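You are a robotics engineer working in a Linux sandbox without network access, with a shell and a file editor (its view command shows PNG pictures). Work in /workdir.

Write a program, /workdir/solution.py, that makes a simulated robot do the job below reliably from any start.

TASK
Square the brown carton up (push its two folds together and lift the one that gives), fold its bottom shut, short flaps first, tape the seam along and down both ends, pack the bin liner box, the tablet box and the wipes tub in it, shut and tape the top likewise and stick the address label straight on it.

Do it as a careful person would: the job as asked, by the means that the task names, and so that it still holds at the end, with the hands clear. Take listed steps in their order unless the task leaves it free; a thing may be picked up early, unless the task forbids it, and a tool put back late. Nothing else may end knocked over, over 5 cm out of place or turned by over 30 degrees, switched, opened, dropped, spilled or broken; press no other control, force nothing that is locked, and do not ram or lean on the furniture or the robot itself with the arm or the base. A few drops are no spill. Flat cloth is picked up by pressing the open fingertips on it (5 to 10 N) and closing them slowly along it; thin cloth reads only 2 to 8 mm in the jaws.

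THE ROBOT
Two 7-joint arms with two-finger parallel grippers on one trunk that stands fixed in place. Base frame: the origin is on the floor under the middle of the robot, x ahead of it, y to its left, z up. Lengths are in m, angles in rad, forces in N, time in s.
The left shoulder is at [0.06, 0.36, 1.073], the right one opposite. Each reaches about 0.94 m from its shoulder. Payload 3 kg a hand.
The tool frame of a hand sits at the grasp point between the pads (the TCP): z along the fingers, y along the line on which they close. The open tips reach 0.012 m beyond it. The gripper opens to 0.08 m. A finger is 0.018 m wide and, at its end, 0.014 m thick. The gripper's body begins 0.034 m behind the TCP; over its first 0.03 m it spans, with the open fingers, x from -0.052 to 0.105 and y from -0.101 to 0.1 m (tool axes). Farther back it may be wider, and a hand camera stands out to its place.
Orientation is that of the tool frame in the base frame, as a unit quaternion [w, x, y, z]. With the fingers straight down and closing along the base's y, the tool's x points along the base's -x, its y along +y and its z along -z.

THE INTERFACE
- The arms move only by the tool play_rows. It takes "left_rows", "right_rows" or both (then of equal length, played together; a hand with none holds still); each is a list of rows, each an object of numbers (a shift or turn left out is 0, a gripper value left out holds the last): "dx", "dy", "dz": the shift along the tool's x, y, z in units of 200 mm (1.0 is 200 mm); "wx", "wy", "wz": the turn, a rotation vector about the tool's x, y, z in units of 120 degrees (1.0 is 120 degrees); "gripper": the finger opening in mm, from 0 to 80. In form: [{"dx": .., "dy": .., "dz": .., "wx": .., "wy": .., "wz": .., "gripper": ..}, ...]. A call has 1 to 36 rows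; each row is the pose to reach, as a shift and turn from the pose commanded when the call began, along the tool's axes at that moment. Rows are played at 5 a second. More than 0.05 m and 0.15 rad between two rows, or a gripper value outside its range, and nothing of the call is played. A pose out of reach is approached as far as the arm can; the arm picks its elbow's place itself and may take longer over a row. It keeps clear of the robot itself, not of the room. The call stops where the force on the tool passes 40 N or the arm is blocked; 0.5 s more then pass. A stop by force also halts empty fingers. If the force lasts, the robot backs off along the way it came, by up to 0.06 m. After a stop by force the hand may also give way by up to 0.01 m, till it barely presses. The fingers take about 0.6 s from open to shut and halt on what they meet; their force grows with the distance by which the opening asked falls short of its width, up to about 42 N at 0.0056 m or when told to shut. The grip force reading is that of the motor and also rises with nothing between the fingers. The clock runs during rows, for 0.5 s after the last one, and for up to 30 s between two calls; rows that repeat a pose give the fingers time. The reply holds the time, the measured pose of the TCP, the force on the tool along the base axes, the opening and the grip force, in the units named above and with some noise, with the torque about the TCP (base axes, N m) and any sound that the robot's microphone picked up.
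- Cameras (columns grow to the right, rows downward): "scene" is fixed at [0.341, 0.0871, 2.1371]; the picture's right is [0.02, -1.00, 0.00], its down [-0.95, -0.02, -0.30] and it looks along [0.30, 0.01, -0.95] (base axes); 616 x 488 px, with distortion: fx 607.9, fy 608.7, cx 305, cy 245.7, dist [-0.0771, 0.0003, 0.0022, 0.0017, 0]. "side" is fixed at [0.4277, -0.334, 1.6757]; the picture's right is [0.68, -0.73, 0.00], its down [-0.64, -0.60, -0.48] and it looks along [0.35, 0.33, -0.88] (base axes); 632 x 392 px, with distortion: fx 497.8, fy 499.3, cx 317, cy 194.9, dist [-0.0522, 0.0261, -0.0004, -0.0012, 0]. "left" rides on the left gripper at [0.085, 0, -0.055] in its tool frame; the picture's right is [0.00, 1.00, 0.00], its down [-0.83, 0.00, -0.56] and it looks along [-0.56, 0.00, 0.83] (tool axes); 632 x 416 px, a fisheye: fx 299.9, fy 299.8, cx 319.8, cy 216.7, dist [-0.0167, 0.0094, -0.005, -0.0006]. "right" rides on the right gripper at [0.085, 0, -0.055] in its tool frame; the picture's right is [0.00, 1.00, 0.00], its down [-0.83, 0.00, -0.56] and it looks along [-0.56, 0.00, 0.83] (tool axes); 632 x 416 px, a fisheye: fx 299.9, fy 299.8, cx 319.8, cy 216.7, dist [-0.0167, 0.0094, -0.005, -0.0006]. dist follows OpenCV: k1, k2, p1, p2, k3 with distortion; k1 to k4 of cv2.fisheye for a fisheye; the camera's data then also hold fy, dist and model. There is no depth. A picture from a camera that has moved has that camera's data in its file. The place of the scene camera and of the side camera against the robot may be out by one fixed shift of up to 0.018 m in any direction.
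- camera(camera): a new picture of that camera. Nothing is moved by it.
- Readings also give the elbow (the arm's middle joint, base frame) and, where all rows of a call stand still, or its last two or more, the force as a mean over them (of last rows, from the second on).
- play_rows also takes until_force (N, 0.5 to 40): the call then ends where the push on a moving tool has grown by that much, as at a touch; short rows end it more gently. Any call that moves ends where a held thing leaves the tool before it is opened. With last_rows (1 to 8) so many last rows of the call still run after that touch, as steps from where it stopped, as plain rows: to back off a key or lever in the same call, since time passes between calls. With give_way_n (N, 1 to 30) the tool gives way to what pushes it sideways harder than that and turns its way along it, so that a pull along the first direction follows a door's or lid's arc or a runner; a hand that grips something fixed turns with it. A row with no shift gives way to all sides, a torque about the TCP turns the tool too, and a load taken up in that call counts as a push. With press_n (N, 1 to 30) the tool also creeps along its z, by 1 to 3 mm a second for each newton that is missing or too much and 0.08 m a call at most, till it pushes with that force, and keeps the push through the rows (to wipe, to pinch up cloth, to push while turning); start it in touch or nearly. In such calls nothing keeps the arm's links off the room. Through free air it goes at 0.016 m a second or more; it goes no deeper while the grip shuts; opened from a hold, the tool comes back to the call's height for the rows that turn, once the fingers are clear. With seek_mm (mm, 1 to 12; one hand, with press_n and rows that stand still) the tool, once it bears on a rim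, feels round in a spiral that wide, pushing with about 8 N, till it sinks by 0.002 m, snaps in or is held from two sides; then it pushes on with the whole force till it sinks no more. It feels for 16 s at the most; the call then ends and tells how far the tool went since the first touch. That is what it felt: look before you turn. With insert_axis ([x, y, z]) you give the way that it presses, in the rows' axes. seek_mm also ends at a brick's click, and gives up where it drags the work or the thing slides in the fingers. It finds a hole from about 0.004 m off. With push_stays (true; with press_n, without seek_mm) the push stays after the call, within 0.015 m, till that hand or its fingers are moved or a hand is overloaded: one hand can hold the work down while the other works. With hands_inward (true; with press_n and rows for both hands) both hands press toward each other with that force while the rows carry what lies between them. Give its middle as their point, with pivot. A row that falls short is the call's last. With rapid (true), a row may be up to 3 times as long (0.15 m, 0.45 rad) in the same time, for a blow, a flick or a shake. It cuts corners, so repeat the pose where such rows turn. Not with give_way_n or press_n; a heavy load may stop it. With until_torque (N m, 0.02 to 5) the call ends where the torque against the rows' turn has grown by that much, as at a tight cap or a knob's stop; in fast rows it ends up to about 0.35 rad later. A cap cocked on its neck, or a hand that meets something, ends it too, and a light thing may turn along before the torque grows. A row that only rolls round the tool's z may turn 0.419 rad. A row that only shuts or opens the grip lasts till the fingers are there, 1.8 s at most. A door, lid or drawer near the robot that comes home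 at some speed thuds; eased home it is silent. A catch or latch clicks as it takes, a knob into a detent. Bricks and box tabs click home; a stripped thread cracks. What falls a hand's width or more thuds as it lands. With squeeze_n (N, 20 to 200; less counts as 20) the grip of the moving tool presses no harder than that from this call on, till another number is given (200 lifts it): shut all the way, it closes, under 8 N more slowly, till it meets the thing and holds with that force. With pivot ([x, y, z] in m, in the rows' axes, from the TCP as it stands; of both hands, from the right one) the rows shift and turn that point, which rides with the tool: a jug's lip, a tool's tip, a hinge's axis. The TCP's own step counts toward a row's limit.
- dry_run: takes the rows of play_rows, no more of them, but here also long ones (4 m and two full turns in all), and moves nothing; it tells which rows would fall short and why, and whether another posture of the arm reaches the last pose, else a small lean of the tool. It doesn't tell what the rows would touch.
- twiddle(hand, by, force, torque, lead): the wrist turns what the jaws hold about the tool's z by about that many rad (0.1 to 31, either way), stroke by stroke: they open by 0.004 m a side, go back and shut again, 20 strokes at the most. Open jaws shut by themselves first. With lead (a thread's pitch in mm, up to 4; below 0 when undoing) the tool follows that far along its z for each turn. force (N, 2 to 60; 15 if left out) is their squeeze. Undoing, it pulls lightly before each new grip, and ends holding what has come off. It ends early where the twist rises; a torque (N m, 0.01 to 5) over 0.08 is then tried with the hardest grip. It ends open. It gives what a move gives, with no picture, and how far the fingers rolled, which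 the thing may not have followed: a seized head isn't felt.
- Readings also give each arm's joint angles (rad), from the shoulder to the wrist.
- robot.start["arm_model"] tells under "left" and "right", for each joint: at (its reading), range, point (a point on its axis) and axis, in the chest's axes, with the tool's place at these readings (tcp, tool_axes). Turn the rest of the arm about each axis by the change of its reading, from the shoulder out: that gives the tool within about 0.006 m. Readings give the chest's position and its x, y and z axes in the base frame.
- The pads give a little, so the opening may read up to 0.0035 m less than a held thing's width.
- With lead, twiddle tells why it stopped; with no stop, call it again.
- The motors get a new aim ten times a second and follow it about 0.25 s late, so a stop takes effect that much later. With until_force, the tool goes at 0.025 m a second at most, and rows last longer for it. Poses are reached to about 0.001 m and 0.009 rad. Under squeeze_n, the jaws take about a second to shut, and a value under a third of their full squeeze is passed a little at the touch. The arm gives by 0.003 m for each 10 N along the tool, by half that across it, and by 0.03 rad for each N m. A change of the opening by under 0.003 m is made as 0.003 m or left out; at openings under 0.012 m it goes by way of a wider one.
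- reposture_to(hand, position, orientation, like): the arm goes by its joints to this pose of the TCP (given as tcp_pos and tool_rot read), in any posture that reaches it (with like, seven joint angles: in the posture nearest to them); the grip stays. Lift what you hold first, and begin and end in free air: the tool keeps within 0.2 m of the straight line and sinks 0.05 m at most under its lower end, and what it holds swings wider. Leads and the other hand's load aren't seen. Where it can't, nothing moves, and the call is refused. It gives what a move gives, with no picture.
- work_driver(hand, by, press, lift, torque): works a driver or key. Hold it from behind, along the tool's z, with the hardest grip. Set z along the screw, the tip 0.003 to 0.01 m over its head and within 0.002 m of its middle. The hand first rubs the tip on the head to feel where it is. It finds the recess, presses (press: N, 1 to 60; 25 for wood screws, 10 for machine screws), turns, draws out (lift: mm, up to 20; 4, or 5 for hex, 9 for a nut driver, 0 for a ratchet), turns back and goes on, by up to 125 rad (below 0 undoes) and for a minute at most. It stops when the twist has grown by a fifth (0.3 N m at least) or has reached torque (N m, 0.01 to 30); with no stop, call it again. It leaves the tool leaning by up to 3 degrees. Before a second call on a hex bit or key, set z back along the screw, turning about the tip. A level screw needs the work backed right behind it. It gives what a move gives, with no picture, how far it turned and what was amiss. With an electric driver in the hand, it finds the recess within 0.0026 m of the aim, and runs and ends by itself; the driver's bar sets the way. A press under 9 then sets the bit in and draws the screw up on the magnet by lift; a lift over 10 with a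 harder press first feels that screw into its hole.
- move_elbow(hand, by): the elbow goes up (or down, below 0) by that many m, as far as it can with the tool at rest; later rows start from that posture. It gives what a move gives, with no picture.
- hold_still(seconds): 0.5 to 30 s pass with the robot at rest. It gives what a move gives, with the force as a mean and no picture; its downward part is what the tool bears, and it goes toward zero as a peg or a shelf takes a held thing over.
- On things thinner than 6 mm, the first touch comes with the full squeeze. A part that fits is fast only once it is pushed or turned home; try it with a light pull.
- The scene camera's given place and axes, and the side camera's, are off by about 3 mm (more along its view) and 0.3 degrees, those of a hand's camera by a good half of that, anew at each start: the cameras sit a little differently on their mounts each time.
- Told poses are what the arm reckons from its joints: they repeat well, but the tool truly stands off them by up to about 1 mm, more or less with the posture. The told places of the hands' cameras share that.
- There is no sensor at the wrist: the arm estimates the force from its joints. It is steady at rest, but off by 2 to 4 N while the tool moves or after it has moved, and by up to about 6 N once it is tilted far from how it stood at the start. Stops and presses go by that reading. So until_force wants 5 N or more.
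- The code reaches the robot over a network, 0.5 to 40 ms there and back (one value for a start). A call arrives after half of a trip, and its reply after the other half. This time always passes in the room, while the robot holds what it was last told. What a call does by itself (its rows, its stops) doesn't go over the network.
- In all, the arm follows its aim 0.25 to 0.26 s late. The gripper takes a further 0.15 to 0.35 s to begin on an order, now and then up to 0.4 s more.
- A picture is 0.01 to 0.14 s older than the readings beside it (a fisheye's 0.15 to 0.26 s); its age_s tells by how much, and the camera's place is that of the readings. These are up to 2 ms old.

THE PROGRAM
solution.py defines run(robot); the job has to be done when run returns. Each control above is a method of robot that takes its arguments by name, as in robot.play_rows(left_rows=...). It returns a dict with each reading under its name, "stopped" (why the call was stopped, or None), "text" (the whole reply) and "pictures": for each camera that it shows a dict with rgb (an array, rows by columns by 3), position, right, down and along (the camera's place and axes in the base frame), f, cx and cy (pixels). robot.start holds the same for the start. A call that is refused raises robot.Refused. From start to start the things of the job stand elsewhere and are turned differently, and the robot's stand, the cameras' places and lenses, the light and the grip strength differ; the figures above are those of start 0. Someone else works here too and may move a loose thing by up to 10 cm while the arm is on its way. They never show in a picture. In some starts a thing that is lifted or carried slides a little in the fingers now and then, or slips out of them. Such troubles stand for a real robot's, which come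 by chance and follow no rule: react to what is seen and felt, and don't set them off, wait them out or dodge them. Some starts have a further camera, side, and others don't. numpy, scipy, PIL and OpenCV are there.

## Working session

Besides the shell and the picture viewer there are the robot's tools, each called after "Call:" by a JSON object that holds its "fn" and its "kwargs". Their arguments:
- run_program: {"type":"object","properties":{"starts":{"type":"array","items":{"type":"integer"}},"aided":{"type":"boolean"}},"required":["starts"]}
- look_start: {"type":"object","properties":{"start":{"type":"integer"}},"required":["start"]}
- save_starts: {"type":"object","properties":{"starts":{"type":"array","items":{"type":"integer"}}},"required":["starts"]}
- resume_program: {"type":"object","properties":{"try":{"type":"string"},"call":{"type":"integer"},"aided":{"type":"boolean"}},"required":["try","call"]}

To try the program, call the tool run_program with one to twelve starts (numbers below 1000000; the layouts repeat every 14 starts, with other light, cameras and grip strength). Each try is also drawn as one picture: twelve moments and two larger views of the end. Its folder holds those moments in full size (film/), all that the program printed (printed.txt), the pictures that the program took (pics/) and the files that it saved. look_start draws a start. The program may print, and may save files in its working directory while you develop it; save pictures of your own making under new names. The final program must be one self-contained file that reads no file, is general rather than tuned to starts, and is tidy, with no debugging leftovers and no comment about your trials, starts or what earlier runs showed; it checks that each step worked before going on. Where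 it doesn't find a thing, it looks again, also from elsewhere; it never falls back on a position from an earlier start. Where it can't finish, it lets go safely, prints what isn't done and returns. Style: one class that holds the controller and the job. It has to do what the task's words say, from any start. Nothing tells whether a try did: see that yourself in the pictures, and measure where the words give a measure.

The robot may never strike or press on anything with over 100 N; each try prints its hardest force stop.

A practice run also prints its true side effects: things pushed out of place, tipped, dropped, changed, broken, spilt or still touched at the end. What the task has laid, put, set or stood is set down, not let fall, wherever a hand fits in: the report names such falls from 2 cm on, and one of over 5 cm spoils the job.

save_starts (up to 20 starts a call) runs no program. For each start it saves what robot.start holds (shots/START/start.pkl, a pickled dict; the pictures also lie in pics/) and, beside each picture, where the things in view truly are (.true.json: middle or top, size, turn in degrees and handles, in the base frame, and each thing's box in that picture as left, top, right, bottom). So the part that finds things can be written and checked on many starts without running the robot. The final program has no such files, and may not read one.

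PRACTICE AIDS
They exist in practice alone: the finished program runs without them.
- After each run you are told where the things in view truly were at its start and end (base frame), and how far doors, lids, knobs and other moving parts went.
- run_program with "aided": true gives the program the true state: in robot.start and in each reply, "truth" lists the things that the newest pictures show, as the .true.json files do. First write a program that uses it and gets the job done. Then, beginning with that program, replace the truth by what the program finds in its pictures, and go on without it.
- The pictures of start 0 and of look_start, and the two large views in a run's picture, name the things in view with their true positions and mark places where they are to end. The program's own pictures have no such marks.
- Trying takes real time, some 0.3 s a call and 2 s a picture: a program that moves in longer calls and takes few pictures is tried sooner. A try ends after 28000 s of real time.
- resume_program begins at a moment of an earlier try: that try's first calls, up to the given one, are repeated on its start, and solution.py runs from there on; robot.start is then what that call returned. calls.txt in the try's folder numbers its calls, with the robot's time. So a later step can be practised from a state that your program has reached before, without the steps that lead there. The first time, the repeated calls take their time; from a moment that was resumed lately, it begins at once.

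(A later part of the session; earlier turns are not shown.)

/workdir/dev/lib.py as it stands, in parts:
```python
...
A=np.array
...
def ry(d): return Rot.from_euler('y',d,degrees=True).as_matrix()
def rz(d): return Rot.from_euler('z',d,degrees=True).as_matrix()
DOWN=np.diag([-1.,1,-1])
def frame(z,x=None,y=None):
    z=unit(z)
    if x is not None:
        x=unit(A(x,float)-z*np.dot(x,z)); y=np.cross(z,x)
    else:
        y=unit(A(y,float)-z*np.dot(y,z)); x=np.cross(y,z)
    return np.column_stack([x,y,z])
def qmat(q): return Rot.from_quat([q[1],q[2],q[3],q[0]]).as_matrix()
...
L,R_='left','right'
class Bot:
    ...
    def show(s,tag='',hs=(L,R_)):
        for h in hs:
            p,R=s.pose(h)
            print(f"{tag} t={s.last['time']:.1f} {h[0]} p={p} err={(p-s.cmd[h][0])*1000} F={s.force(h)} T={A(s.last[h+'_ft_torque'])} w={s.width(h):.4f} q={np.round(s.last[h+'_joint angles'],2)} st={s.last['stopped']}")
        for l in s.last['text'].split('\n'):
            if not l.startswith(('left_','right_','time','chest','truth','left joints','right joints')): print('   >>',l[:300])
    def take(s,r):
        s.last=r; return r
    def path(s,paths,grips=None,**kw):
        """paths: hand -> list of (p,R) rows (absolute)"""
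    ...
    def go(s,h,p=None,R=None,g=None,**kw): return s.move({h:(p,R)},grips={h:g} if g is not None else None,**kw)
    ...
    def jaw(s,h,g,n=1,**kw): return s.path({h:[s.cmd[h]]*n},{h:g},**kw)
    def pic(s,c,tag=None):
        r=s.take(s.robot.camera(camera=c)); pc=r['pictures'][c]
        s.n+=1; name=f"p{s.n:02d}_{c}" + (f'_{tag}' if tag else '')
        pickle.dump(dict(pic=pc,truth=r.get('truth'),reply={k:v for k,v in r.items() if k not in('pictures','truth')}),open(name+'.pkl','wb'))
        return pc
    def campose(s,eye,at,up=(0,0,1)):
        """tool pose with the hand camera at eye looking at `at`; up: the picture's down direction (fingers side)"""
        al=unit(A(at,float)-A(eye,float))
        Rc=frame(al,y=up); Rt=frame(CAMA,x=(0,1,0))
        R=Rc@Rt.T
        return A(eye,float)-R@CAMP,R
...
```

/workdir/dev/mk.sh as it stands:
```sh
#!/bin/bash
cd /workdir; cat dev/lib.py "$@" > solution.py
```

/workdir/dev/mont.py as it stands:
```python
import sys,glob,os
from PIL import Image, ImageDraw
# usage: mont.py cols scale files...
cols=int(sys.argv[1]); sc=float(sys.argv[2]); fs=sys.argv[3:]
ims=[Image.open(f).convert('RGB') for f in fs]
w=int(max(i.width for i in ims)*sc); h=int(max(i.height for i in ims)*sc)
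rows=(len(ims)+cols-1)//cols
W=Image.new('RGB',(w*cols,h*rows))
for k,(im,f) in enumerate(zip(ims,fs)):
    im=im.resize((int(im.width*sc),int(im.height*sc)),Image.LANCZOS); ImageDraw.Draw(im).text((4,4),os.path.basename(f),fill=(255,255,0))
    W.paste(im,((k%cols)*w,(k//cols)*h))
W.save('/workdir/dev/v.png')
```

Call:
{"fn": "run_program", "kwargs": {"starts": [0], "aided": true}}

```text
start 0: the program ran to its end; ended at 24 s after 21 calls; force stops 0; side effects: parcel gun is still touched; picture: runs/003_start0/film.png
truly, at the start (base frame, m): brown carton middle [0.74, 0.025, 0.752], turned -90.0 degrees; bin liner box middle [0.708, 0.396, 0.772], turned 97.0 degrees; brown carton inside top [0.695, 0.025, 0.828], turned -90.0 degrees; tablet box middle [0.768, 0.261, 0.775], turned -127.0 degrees; wipes tub middle [0.607, 0.333, 0.785], turned 42.0 degrees; address label middle [0.875, 0.31, 0.825], turned -90.0 degrees; brown carton back bottom flap middle [0.651, -0.125, 0.761], turned to 0.0 degrees (shut 90.0, open 0.0); brown carton front bottom flap middle [0.651, 0.025, 0.752], turned to 0.0 degrees (shut 90.0, open 0.0); brown carton left bottom flap middle [0.655, 0.06, 0.758], turned to 0.0 degrees (shut 90.0, open 0.0)
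truly, at the end (base frame, m): bin liner box middle [0.708, 0.396, 0.772], turned 97.0 degrees; brown carton inside top [0.695, 0.025, 0.828], turned -90.0 degrees; tablet box middle [0.768, 0.261, 0.775], turned -127.0 degrees; wipes tub middle [0.607, 0.333, 0.785], turned 42.0 degrees; address label middle [0.875, 0.31, 0.825], turned -90.0 degrees; red tape gun middle [0.553, -0.123, 0.949], turned 45.0 degrees; brown carton front bottom flap middle [0.651, 0.025, 0.752], turned to 0.0 degrees (shut 90.0, open 0.0); brown carton left bottom flap middle [0.655, 0.06, 0.758], turned to 0.0 degrees (shut 90.0, open 0.0); brown carton back bottom flap middle [0.651, -0.125, 0.761], turned to 0.0 degrees (shut 90.0, open 0.0); brown carton left wall middle [0.74, 0.06, 0.758], turned to 2.0 degrees (shut 90.0, open 0.0); brown carton back wall middle [0.74, -0.125, 0.761], turned to 178.0 degrees (shut 90.0, open 0.0); brown carton left top flap middle [0.825, 0.06, 0.758], turned to 0.0 degrees (shut 90.0, open 0.0); brown carton front top flap middle [0.829, 0.025, 0.752], turned to 0.0 degrees (shut 90.0, open 0.0); brown carton back top flap middle [0.829, -0.125, 0.761], turned to 0.0 degrees (shut 90.0, open 0.0); label feeder middle [0.901, 0.31, 0.787], turned -90.0 degrees
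truly, parts that move: brown carton back bottom flap turns from 90 (shut) to 0 (open) degrees: 0 at the start, 0 to 0 on the way, 0 at the end; brown carton front bottom flap turns from 90 (shut) to 0 (open) degrees: 0 at the start, 0 to 0 on the way, 0 at the end; brown carton left bottom flap turns from 90 (shut) to 0 (open) degrees: 0 at the start, 0 to 0 on the way, 0 at the end; brown carton back wall turns from 90 (shut) to 0 (open) degrees: 178 at the start, 178 to 178 on the way, 178 at the end; brown carton back top flap turns from 90 (shut) to 0 (open) degrees: 0 at the start, 0 to 0 on the way, 0 at the end; brown carton right wall turns from 90 (shut) to 0 (open) degrees: 2 at the start, 2 to 2 on the way, 2 at the end; brown carton right bottom flap turns from 90 (shut) to 0 (open) degrees: -0 at the start, -0 to -0 on the way, -0 at the end; brown carton right top flap turns from 90 (shut) to 0 (open) degrees: -0 at the start, -0 to -0 on the way, -0 at the end
{'name': 'red tape gun', 'centre': [0.749, -0.386, 0.779], 'size': [0.307, 0.125, 0.058], 'yaw': 10.0, 'tilt': 0, 'foot_top_z': [0.75, 0.808], 'handles': [[0.66, -0.419, 0.779]]}
grip t=7.8 r p=[ 0.66   -0.4191  0.7791] err=[ 0.  -0.1  0.1] F=[-1.4 -0.4  0.8] T=[-0.08 -0.46 -0.29] w=0.0219 q=[ 0.04  0.64 -0.14  1.99  0.17  0.53 -0.56] st=None
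lift t=9.5 r p=[ 0.6593 -0.4195  0.9283] err=[-0.7 -0.5 -0.7] F=[-0.2  0.6 -3.7] T=[-0.25  0.29  0.02] w=0.0219 q=[ 0.08  0.35 -0.18  2.    0.08  0.82 -0.5 ] st=None
lift t=11.1 r p=[ 0.6591 -0.4194  0.9281] err=[-0.9 -0.4 -0.9] F=[-0.5  0.2 -4.4] T=[-0.25  0.25 -0.09] w=0.0219 q=[ 0.08  0.34 -0.18  2.01  0.08  0.8  -0.5 ] st=None
m t=13.3 r p=[ 0.4993 -0.1998  0.9494] err=[-0.7  0.2 -0.6] F=[-0.6 -0.1 -3.9] T=[-0.26  0.15  0.07] w=0.0219 q=[ 0.31 -0.05  0.04  2.48 -0.    0.71 -0.43] st=None
{'name': 'red tape gun', 'centre': [0.553, -0.122, 0.948], 'size': [0.307, 0.125, 0.058], 'yaw': 45.0, 'tilt': 1, 'foot_top_z': [0.917, 0.979], 'handles': [[0.499, -0.2, 0.949]]}
look t=16.9 l p=[0.6736 0.0286 1.0184] err=[0. 0. 0.] F=[-0.3 -1.2  0.9] T=[ 0.13 -0.12 -0.03] w=0.0800 q=[0.31 1.08 0.29 0.52 0.08 1.98 0.49] st=None
   >> left hand out of reach, approached as far as the arm can: row 14 (row 14: the arm is stretched; short by 0.034 m and 0.035 rad)
look t=18.7 l p=[ 0.698  -0.0068  0.9851] err=[-0.3049  0.1044  1.1034] F=[-2.7  1.4  1.2] T=[0.14 0.02 0.09] w=0.0800 q=[0.1  1.16 0.52 0.68 0.41 1.73 0.15] st=None
look t=21.7 l p=[ 0.6441 -0.0034  0.9995] err=[-0.7194  0.3739  0.8273] F=[-0.1 -0.5  1.5] T=[0.18 0.1  0.05] w=0.0800 q=[-0.33  0.51  0.94  2.04  0.51  0.23 -1.25] st=None
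look t=23.6 l p=[ 0.6697 -0.0061  0.9983] err=[-0.1091 -0.0068  0.1193] F=[-1.7  0.8 -0.3] T=[ 0.06 -0.04  0.16] w=0.0800 q=[-0.31  0.77  0.91  1.6   0.22  0.92 -1.59] st=None
```

```bash
cd /workdir/runs/003_start0/pics; python3 /workdir/dev/mont.py 3 1 $(ls *.png | grep -v ^000 | sed -n '2,3p;5,12p')
```

```text
(no output)
```

View /workdir/dev/v.png

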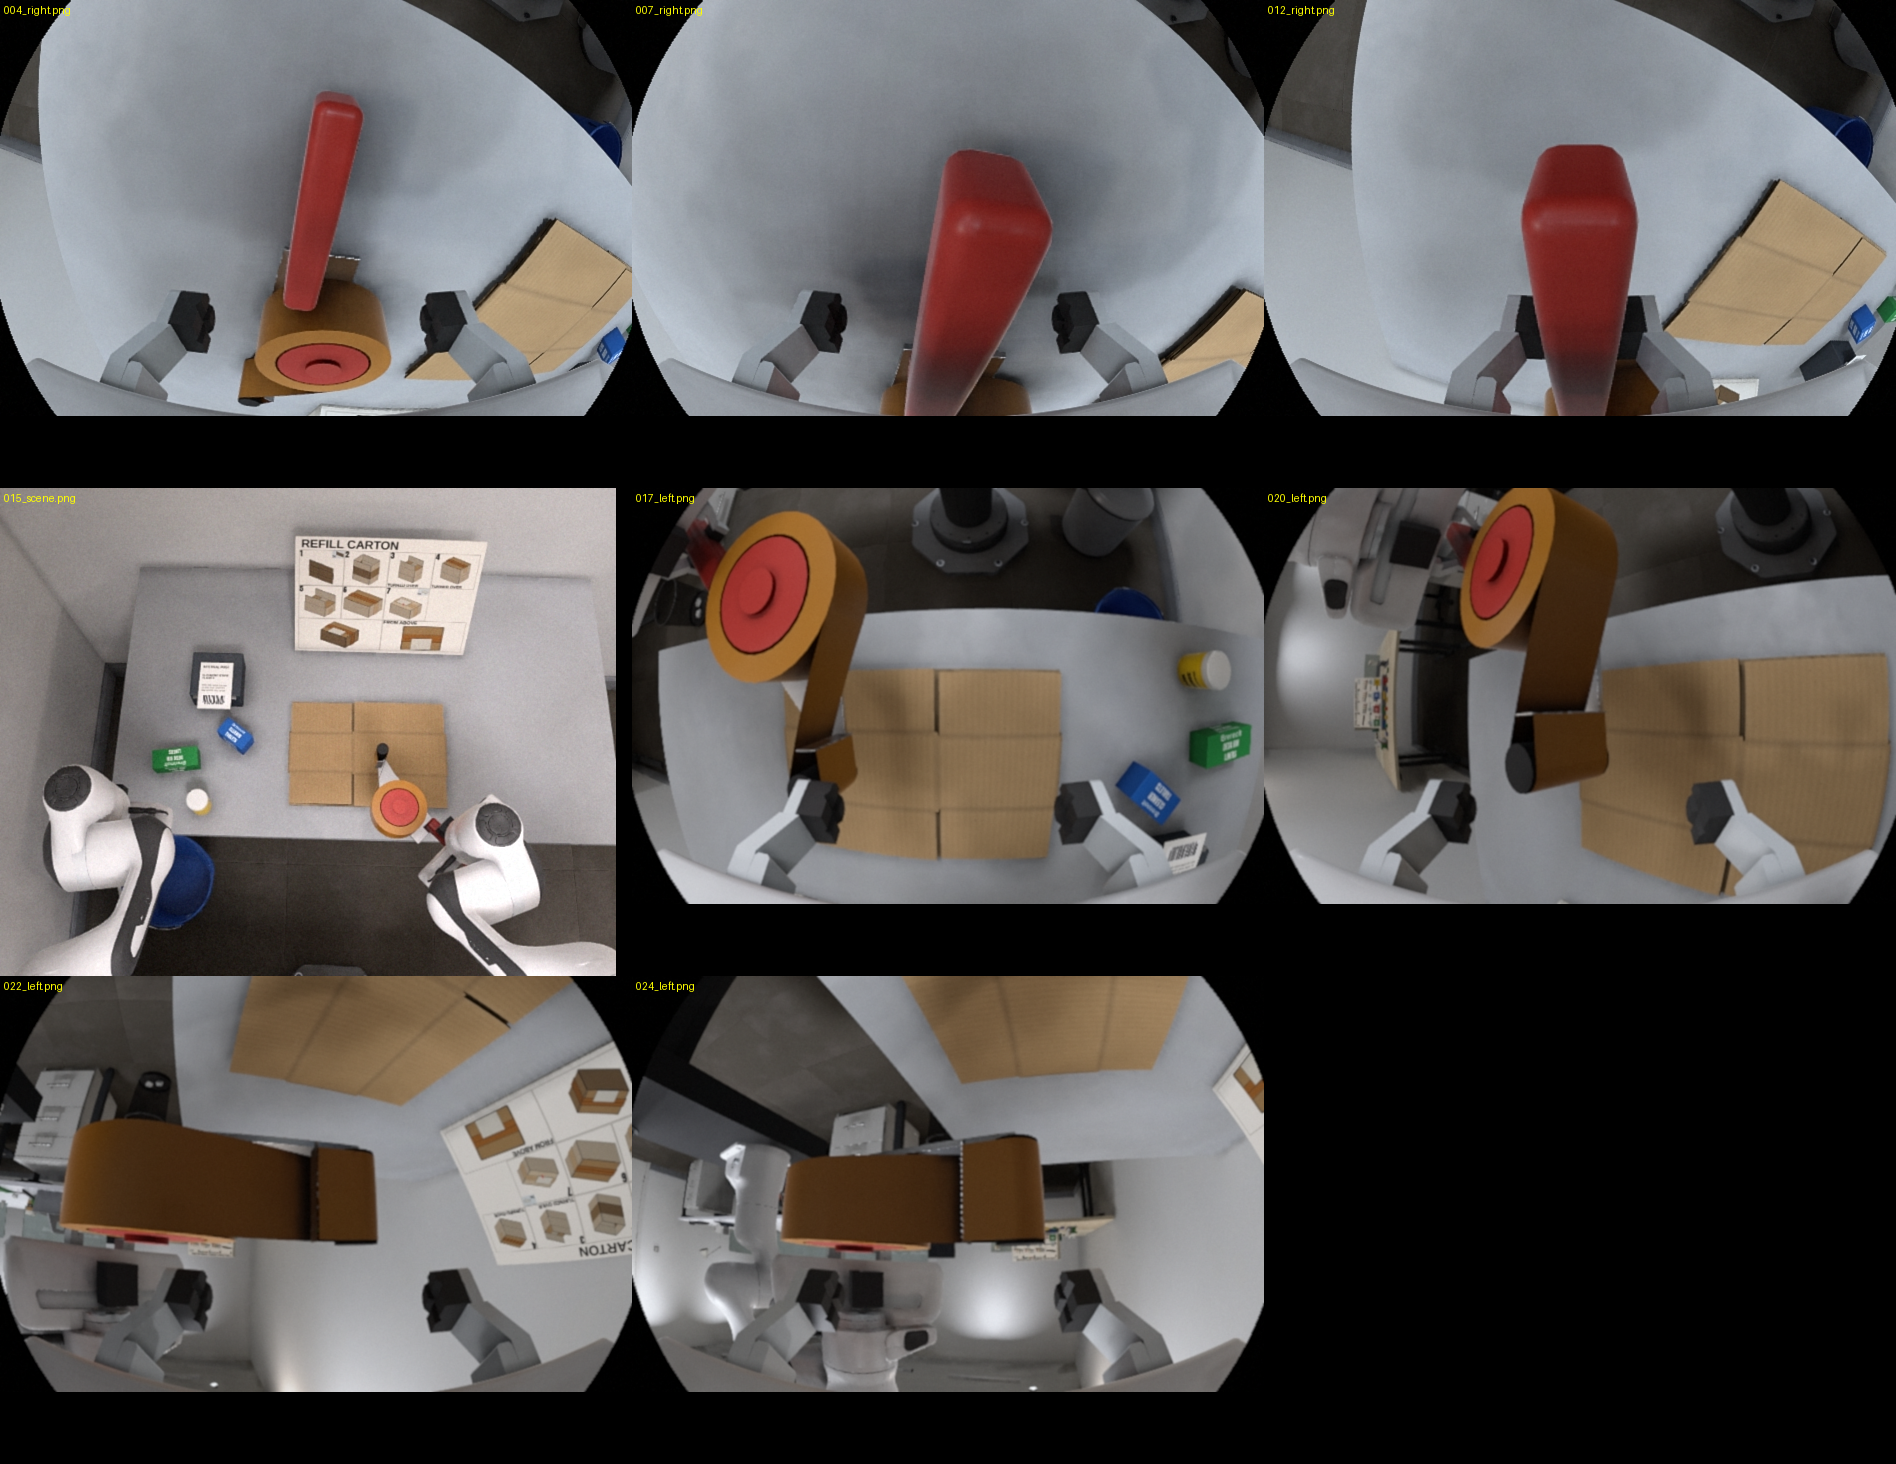

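```bash
cd /workdir; cat >> dev/lib.py <<'E'
def project(pc,P):
    P=np.asarray(P,float); d=P-A(pc['position']); x=d@A(pc['right']); y=d@A(pc['down']); z=d@A(pc['along']); k=pc['dist']
    if pc['model']=='fisheye':
        r=np.hypot(x,y)+1e-12; t=np.arctan2(r,z); t2=t*t
        sc=t*(1+t2*(k[0]+t2*(k[1]+t2*(k[2]+t2*k[3]))))/r; u=x*sc; v=y*sc; bad=t>1.3
    else:
        zz=np.maximum(z,1e-6); a=x/zz; c=y/zz; r2=a*a+c*c; g=1+r2*(k[0]+r2*(k[1]+r2*k[4]))
        u=a*g+2*k[2]*a*c+k[3]*(r2+2*a*a); v=c*g+k[2]*(r2+2*c*c)+2*k[3]*a*c; bad=(z<=0)|(r2>1.5)
    uv=np.stack([pc['cx']+pc['f']*u,pc['cy']+pc['fy']*v],-1); uv[bad]=-1e4
    return uv
def rays(pc,uv):
    uv=np.asarray(uv,float).reshape(-1,2); K=A([[pc['f'],0,pc['cx']],[0,pc['fy'],pc['cy']],[0,0,1.]]); k=A(pc['dist'],float)
    if pc['model']=='fisheye':
        m=(uv-[pc['cx'],pc['cy']])/[pc['f'],pc['fy']]; r=np.hypot(*m.T)+1e-12; t=r.copy()
        for _ in range(8):
            t2=t*t; t=r/(1+t2*(k[0]+t2*(k[1]+t2*(k[2]+t2*k[3]))))
        c=np.column_stack([m*(np.sin(t)/r)[:,None],np.cos(t)])
    else:
        m=cv2.undistortPoints(uv.reshape(-1,1,2),K,k).reshape(-1,2); c=np.column_stack([m,np.ones(len(m))]); c/=np.linalg.norm(c,axis=1)[:,None]
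    return c@A([pc['right'],pc['down'],pc['along']])
def onplane(pc,uv,o,n=(0,0,1)):
    if np.isscalar(o): o=[0,0,o]
    d=rays(pc,uv); c=A(pc['position']); return c+d*(((A(o)-c)@A(n,float))/(d@A(n,float)))[:,None]
def rectify(pc,o,ex,ey,w,h,res):
    """picture of the plane o+ex*col*res+ey*row*res"""
    u,v=np.meshgrid(np.arange(w)*res,np.arange(h)*res)
    uv=project(pc,A(o)+u[...,None]*A(ex)+v[...,None]*A(ey)).astype(np.float32)
    return cv2.remap(pc['rgb'],uv[...,0],uv[...,1],cv2.INTER_CUBIC)
E
cat > dev/u.py <<'E'
import sys,json,glob,os; sys.path.insert(0,'/workdir/dev')
from lib import *
from PIL import Image
def load(f):
    if f.endswith('.pkl'): return pickle.load(open(f,'rb'))['pic']
    d=json.load(open(f[:-4]+'.json')); d['rgb']=A(Image.open(f).convert('RGB')); return d
def save(im,f='/workdir/dev/v.png'): Image.fromarray(np.clip(im,0,255).astype(np.uint8)).save(f)
def grid(im,x0,y0,res,step=0.01,sy=1,lab=2):
    im=im.copy(); ov=im.copy(); h,w=im.shape[:2]
    for k in range(int(np.ceil(x0/step)),int((x0+w*res)/step)+1):
        c=int(round((k*step-x0)/res)); cv2.line(ov,(c,0),(c,h),(0,255,255),1)
        if k%lab==0: cv2.putText(im,f'{k*step*1000:.0f}',(c+2,12),0,0.4,(255,255,0),1); cv2.putText(ov,f'{k*step*1000:.0f}',(c+2,12),0,0.4,(255,255,0),1)
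    ys=sorted([y0,y0+sy*h*res])
    for k in range(int(np.ceil(ys[0]/step)),int(ys[1]/step)+1):
        r=int(round((k*step-y0)/res*sy)); cv2.line(ov,(0,r),(w,r),(0,255,255),1)
        if k%lab==0: cv2.putText(im,f'{k*step*1000:.0f}',(2,r-2),0,0.4,(255,255,0),1); cv2.putText(ov,f'{k*step*1000:.0f}',(2,r-2),0,0.4,(255,255,0),1)
    return cv2.addWeighted(im,0.75,ov,0.25,0)
E
cat > dev/t.py <<'E'
from u import *
R=rz(10); h=A([0.66,-0.419,0])
out=[]
for f,z in (('002_start0/pics/012_right.png',0.805),('002_start0/pics/014_right.png',0.805),('002_start0/pics/017_right.png',0.805),('003_start0/pics/002_right.png',0.795)):
    pc=load('/workdir/runs/'+f); res=0.0004
    o=h+R@A([-0.08,0.12,0])+[0,0,z]
    im=rectify(pc,o,R[:,0],-R[:,1],int(0.36/res),int(0.18/res),res)
    im=(255*(im/255.)**0.7).astype(np.uint8)
    out.append(grid(im,-0.08,0.12,res,sy=-1))
save(np.vstack([np.hstack(out[:2]),np.hstack(out[2:])]))
E
cd dev; python3 t.py
```

```text
(no output)
```

View /workdir/dev/v.png

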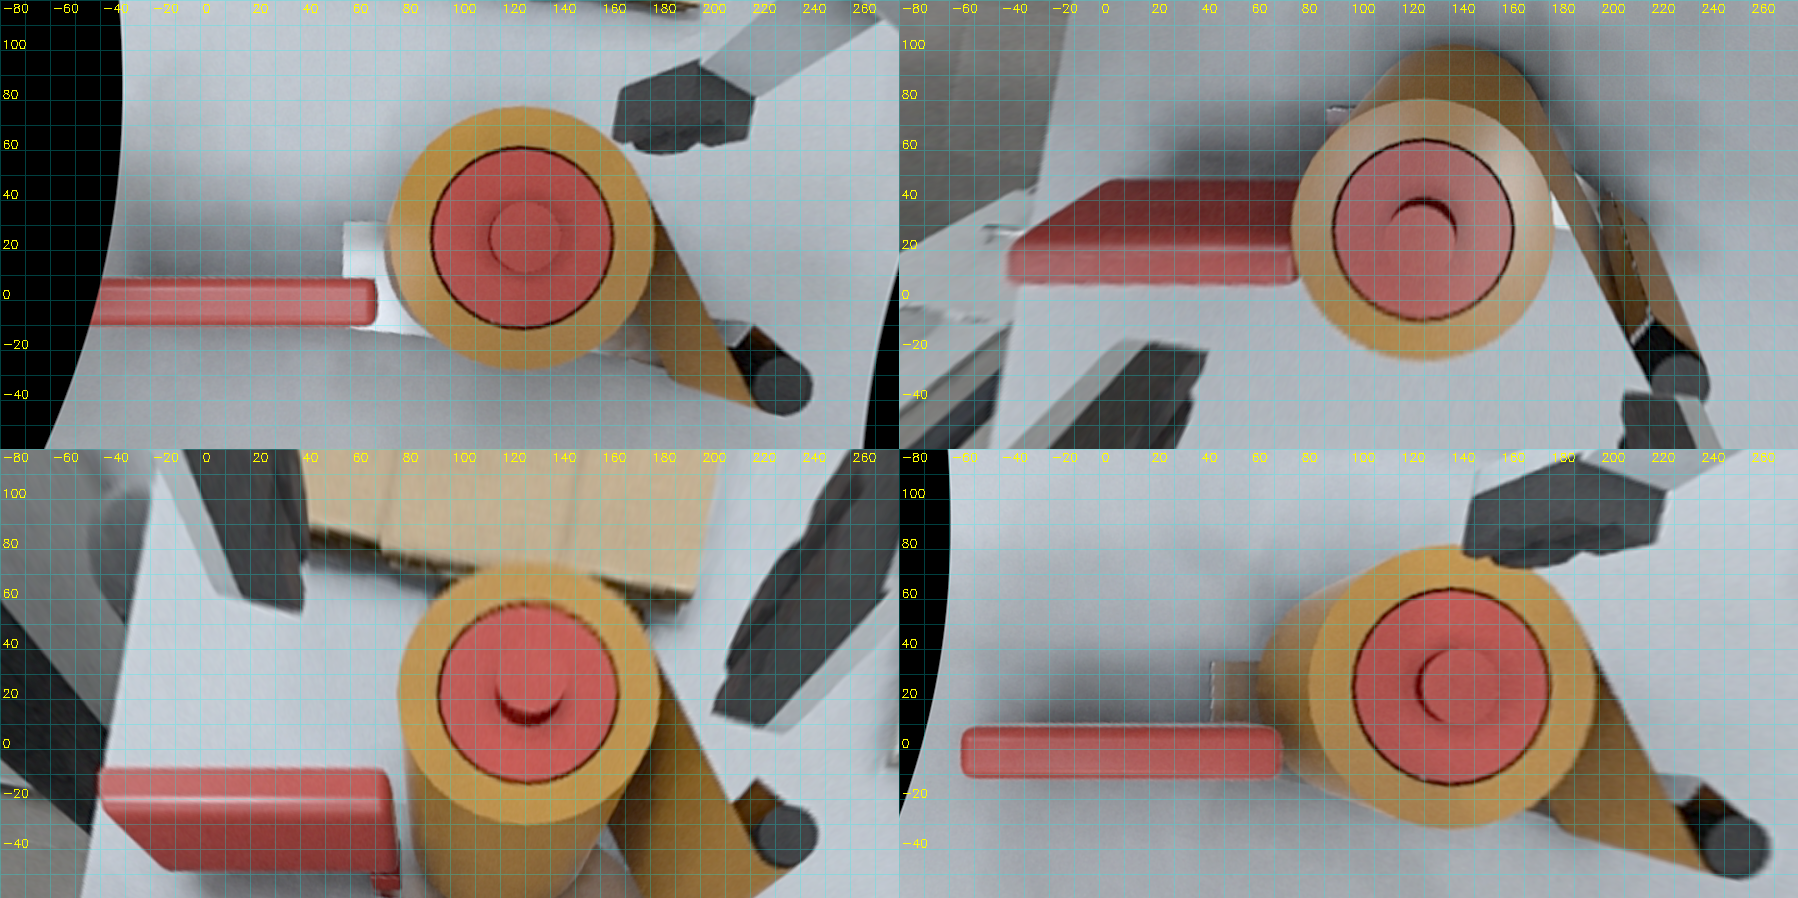

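```bash
cd /workdir; cat > dev/e1.py <<'E'
def run(robot):
    b=Bot(robot)
    c=A([0.5,-0.1,1.1])
    b.go(R_,c,DOWN,g=0)
    Rl=frame(ry(0)@A([0,-1,0.]),x=(0,0,1))
    def look(eye,at,up):
        p,R=b.campose(eye,at,up); b.go(L,p,R); b.show('look'); b.pic(L,'hand')
    look(c+[0,0.3,0.06],c+[0,0,0.06],(0,0,1))
    b.go(R_,c,rz(90)@DOWN); b.pic(L,'hand')
    b.go(R_,c,rz(-90)@DOWN); b.pic(L,'hand')
    b.go(R_,c,frame([0,1,0],x=[0,0,-1])); b.pic(L,'hand')
    b.jaw(R_,80); b.pic(L,'hand')
E
dev/mk.sh dev/e1.py
```

```text
(no output)
```

Call:
{"fn": "run_program", "kwargs": {"starts": [4]}}

```text
start 4: the program ran to its end; ended at 22 s after 11 calls; force stops 0; side effects: none; picture: runs/004_start4/film.png
truly, at the start (base frame, m): brown carton middle [0.739, 0.019, 0.752], turned -110.0 degrees; bin liner box middle [0.675, 0.335, 0.772], turned 75.0 degrees; brown carton inside top [0.697, 0.035, 0.828], turned -110.0 degrees; tablet box middle [0.761, 0.21, 0.775], turned -21.0 degrees; wipes tub middle [0.634, 0.221, 0.785], turned -86.0 degrees; address label middle [0.88, 0.338, 0.825], turned -78.0 degrees; brown carton back bottom flap middle [0.604, -0.091, 0.761], turned to 0.0 degrees (shut 90.0, open 0.0); brown carton right bottom flap middle [0.595, -0.125, 0.754], turned to -0.0 degrees (shut 90.0, open 0.0); brown carton back wall middle [0.687, -0.122, 0.761], turned to 178.0 degrees (shut 90.0, open 0.0); brown carton front bottom flap middle [0.655, 0.05, 0.752], turned to 0.0 degrees (shut 90.0, open 0.0); brown carton left bottom flap middle [0.671, 0.081, 0.758], turned to 0.0 degrees (shut 90.0, open 0.0); brown carton back top flap middle [0.771, -0.152, 0.761], turned to 0.0 degrees (shut 90.0, open 0.0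); brown carton left wall middle [0.751, 0.052, 0.758], turned to 2.0 degrees (shut 90.0, open 0.0); brown carton front top flap middle [0.822, -0.011, 0.752], turned to 0.0 degrees (shut 90.0, open 0.0)
truly, at the end (base frame, m): brown carton middle [0.739, 0.019, 0.752], turned -110.0 degrees; bin liner box middle [0.675, 0.335, 0.772], turned 75.0 degrees; brown carton inside top [0.697, 0.035, 0.828], turned -110.0 degrees; tablet box middle [0.761, 0.21, 0.775], turned -21.0 degrees; wipes tub middle [0.634, 0.221, 0.785], turned -86.0 degrees; address label middle [0.88, 0.338, 0.825], turned -78.0 degrees; brown carton back bottom flap middle [0.604, -0.091, 0.761], turned to 0.0 degrees (shut 90.0, open 0.0); brown carton back wall middle [0.687, -0.122, 0.761], turned to 178.0 degrees (shut 90.0, open 0.0); brown carton front bottom flap middle [0.655, 0.05, 0.752], turned to 0.0 degrees (shut 90.0, open 0.0); brown carton left bottom flap middle [0.671, 0.081, 0.758], turned to 0.0 degrees (shut 90.0, open 0.0); brown carton back top flap middle [0.771, -0.152, 0.761], turned to 0.0 degrees (shut 90.0, open 0.0)
truly, parts that move: brown carton back bottom flap turns from 90 (shut) to 0 (open) degrees: 0 at the start, 0 to 0 on the way, 0 at the end; brown carton right bottom flap turns from 90 (shut) to 0 (open) degrees: -0 at the start, -0 to -0 on the way, -0 at the end; brown carton back wall turns from 90 (shut) to 0 (open) degrees: 178 at the start, 178 to 178 on the way, 178 at the end; brown carton front bottom flap turns from 90 (shut) to 0 (open) degrees: 0 at the start, 0 to 0 on the way, 0 at the end; brown carton left bottom flap turns from 90 (shut) to 0 (open) degrees: 0 at the start, 0 to 0 on the way, 0 at the end; brown carton back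 top flap turns from 90 (shut) to 0 (open) degrees: 0 at the start, 0 to 0 on the way, 0 at the end; brown carton left wall turns from 90 (shut) to 0 (open) degrees: 2 at the start, 2 to 2 on the way, 2 at the end; brown carton front top flap turns from 90 (shut) to 0 (open) degrees: 0 at the start, 0 to 0 on the way, 0 at the end
look t=4.7 l p=[0.5003 0.107  1.1991] err=[ 0.3     0.3429 -0.1058] F=[-1.9  0.5  1. ] T=[0.27 0.24 0.31] w=0.0800 q=[ 0.76 -0.36 -0.43  2.3   0.93  1.02 -1.7 ] st=None
look t=4.7 r p=[ 0.5    -0.0995  1.1002] err=[0.  0.5 0.2] F=[ 0.3  0.  -0.3] T=[ 0.04  0.12 -0.11] w=0.0000 q=[ 0.45 -0.13  0.08  2.14  0.01  1.13  0.53] st=None
```

```bash
cd /workdir/dev; cat > t.py <<'E'
from u import *
out=[]
for i,(ex,ey) in enumerate(((0,2),(1,2),(1,2),(1,0))):
    d=pickle.load(open(f'/workdir/runs/004_start4/p0{i+1}_left_hand.pkl','rb')); pc=d['pic']; r=d['reply']
    p=A(r['right_tcp_pos']); R=qmat(r['right_tool_rot']); res=0.0005
    if i<3:
        o=p+R[:,ex]*-0.15+R[:,ey]*-0.25
        im=rectify(pc,o,R[:,ex],R[:,ey],600,600,res); im=(255*(im/255.)**0.7).astype(np.uint8); out.append(grid(im,-0.15,-0.25,res))
    else:
        o=p+R[:,ex]*-0.15+R[:,ey]*-0.15+R[:,2]*-0.045
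        im=rectify(pc,o,R[:,ex],R[:,ey],600,600,res); im=(255*(im/255.)**0.7).astype(np.uint8); out.append(grid(im,-0.15,-0.15,res))
save(np.vstack([np.hstack(out[:2]),np.hstack(out[2:])]))
E
python3 t.py
```

```text
Traceback (most recent call last):
  File "/workdir/dev/t.py", line 5, in <module>
    p=A(r['right_tcp_pos']); R=qmat(r['right_tool_rot']); res=0.0005
        ~^^^^^^^^^^^^^^^^^
KeyError: 'right_tcp_pos'
```

View /workdir/dev/v.png

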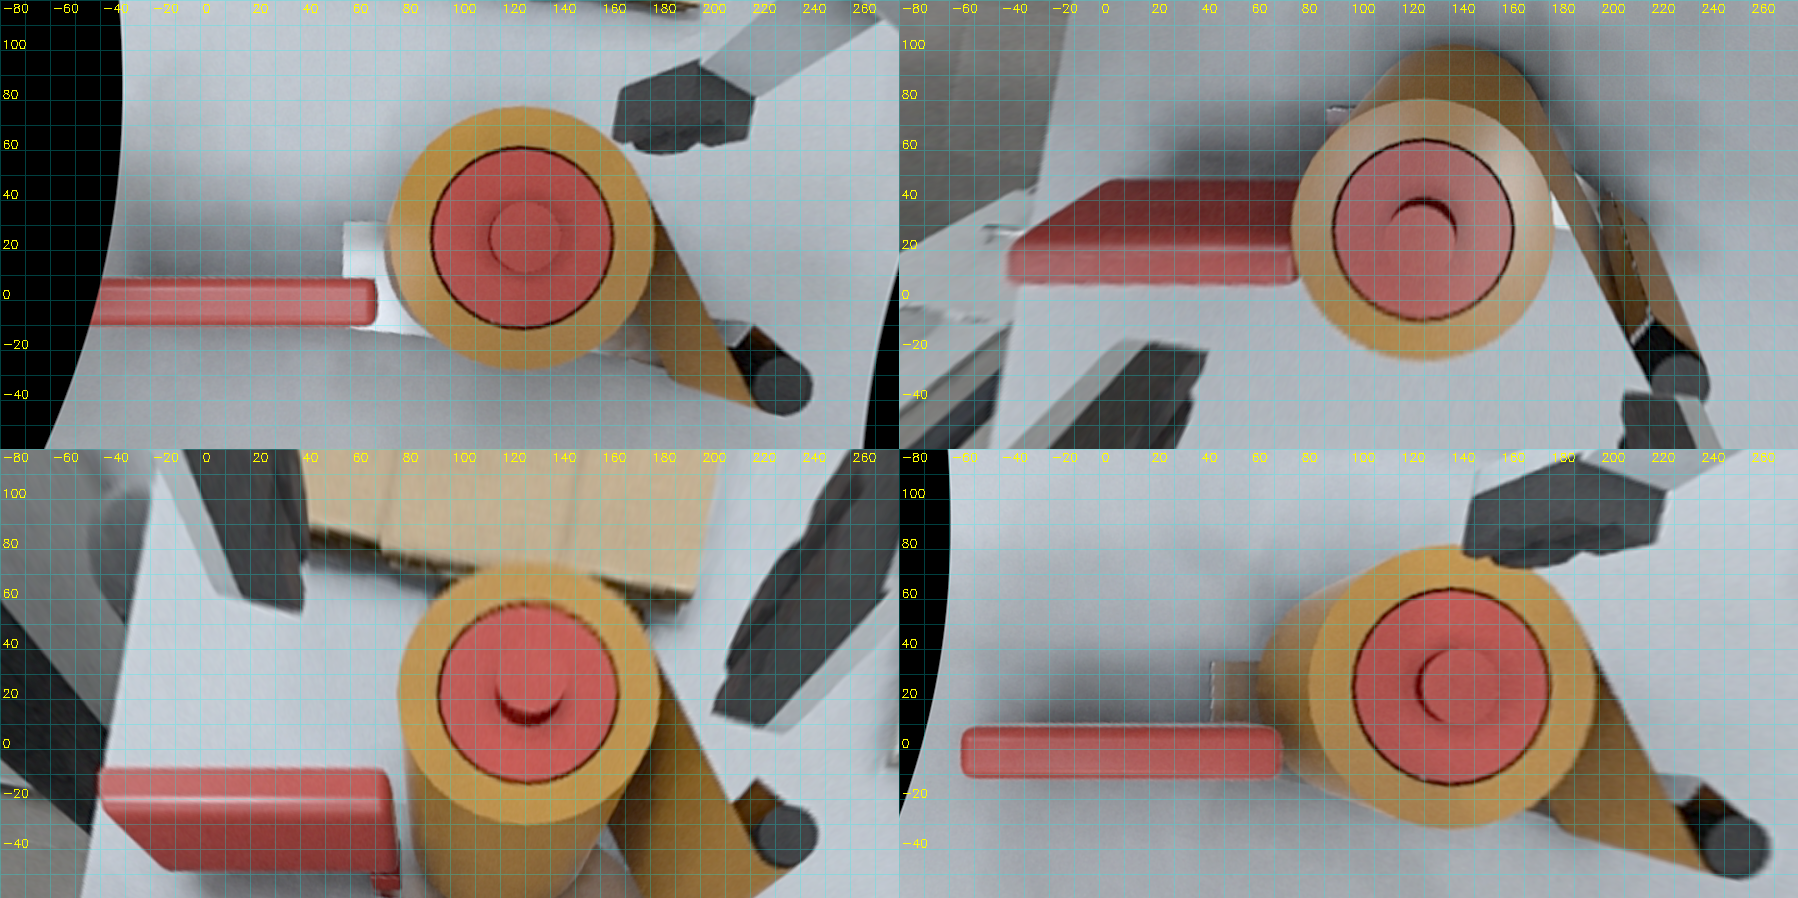

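```bash
cd /workdir/dev; python3 - <<'E'
s=open('/workdir/dev/lib.py').read()
s=s.replace("        s.last=r; return r","        s.last={**s.last,**r}; return r")
s=s.replace("reply={k:v for k,v in r.items() if","reply={k:v for k,v in s.last.items() if")
open('/workdir/dev/lib.py','w').write(s)
E
cat > t.py <<'E'
from u import *
out=[]
Rs=[DOWN,rz(90)@DOWN,rz(-90)@DOWN,frame([0,1,0],x=[0,0,-1])]
for i,(ex,ey) in enumerate(((0,2),(1,2),(1,2),(1,0))):
    d=pickle.load(open(f'/workdir/runs/004_start4/p0{i+1}_left_hand.pkl','rb')); pc=d['pic']; r=d['reply']
    if i==0: print(r)
    p=A([0.5,-0.1,1.1]); R=Rs[i]; res=0.0005
    if i<3:
        o=p+R[:,ex]*-0.15+R[:,ey]*-0.25
        im=rectify(pc,o,R[:,ex],R[:,ey],600,600,res); im=(255*(im/255.)**0.7).astype(np.uint8); out.append(grid(im,-0.15,-0.25,res))
    else:
        o=p+R[:,ex]*-0.15+R[:,ey]*-0.15+R[:,2]*-0.045
        im=rectify(pc,o,R[:,ex],R[:,ey],600,600,res); im=(255*(im/255.)**0.7).astype(np.uint8); out.append(grid(im,-0.15,-0.15,res))
save(np.vstack([np.hstack(out[:2]),np.hstack(out[2:])]))
E
python3 t.py
```

```text
{'stopped': None, 'text': 'taken', 'taken': ''}
```

View /workdir/dev/v.png

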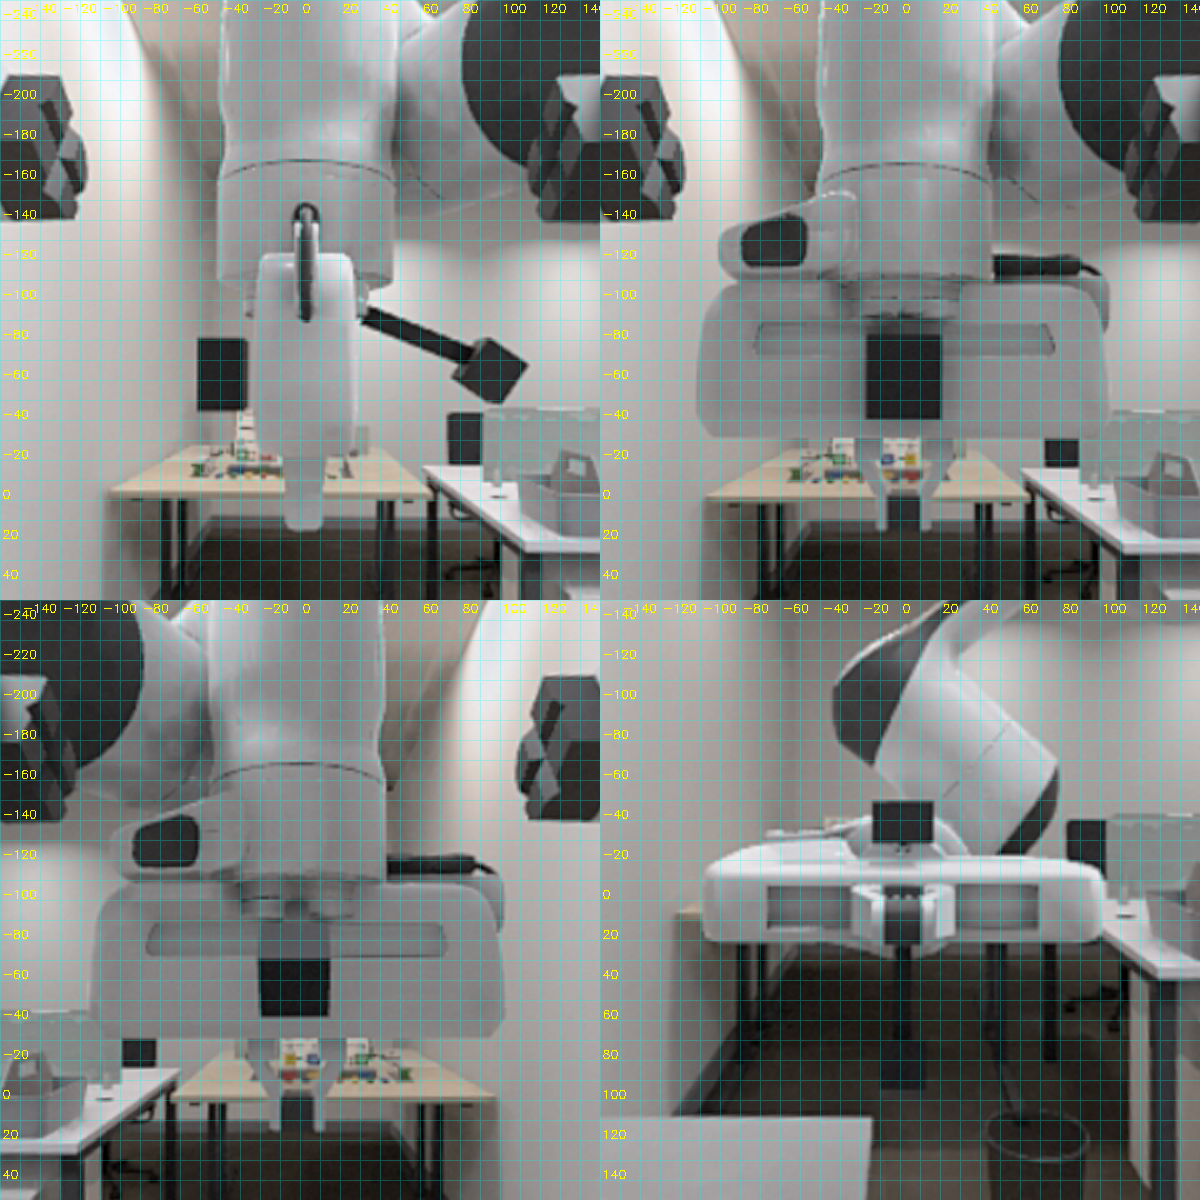

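```bash
cd /workdir/dev; cat > t.py <<'E'
from u import *
out=[]
for s in range(14):
    pc=load(f'/workdir/shots/{s}/pics/000_scene.png'); res=0.0028
    im=rectify(pc,[1.15,0.65,0.75],[0,-1,0],[-1,0,0],int(1.3/res),int(0.7/res),res)
    im=(255*(im/255.)**0.7).astype(np.uint8)
    im=grid(im,-0.65,1.15,res,step=0.1,sy=-1,lab=2); cv2.putText(im,str(s),(200,40),0,1,(255,0,0),2); out.append(im)
out+= [out[0]*0]*2
save(np.vstack([np.hstack(out[i*4:i*4+4]) for i in range(4)]))
E
python3 t.py
```

```text
(no output)
```

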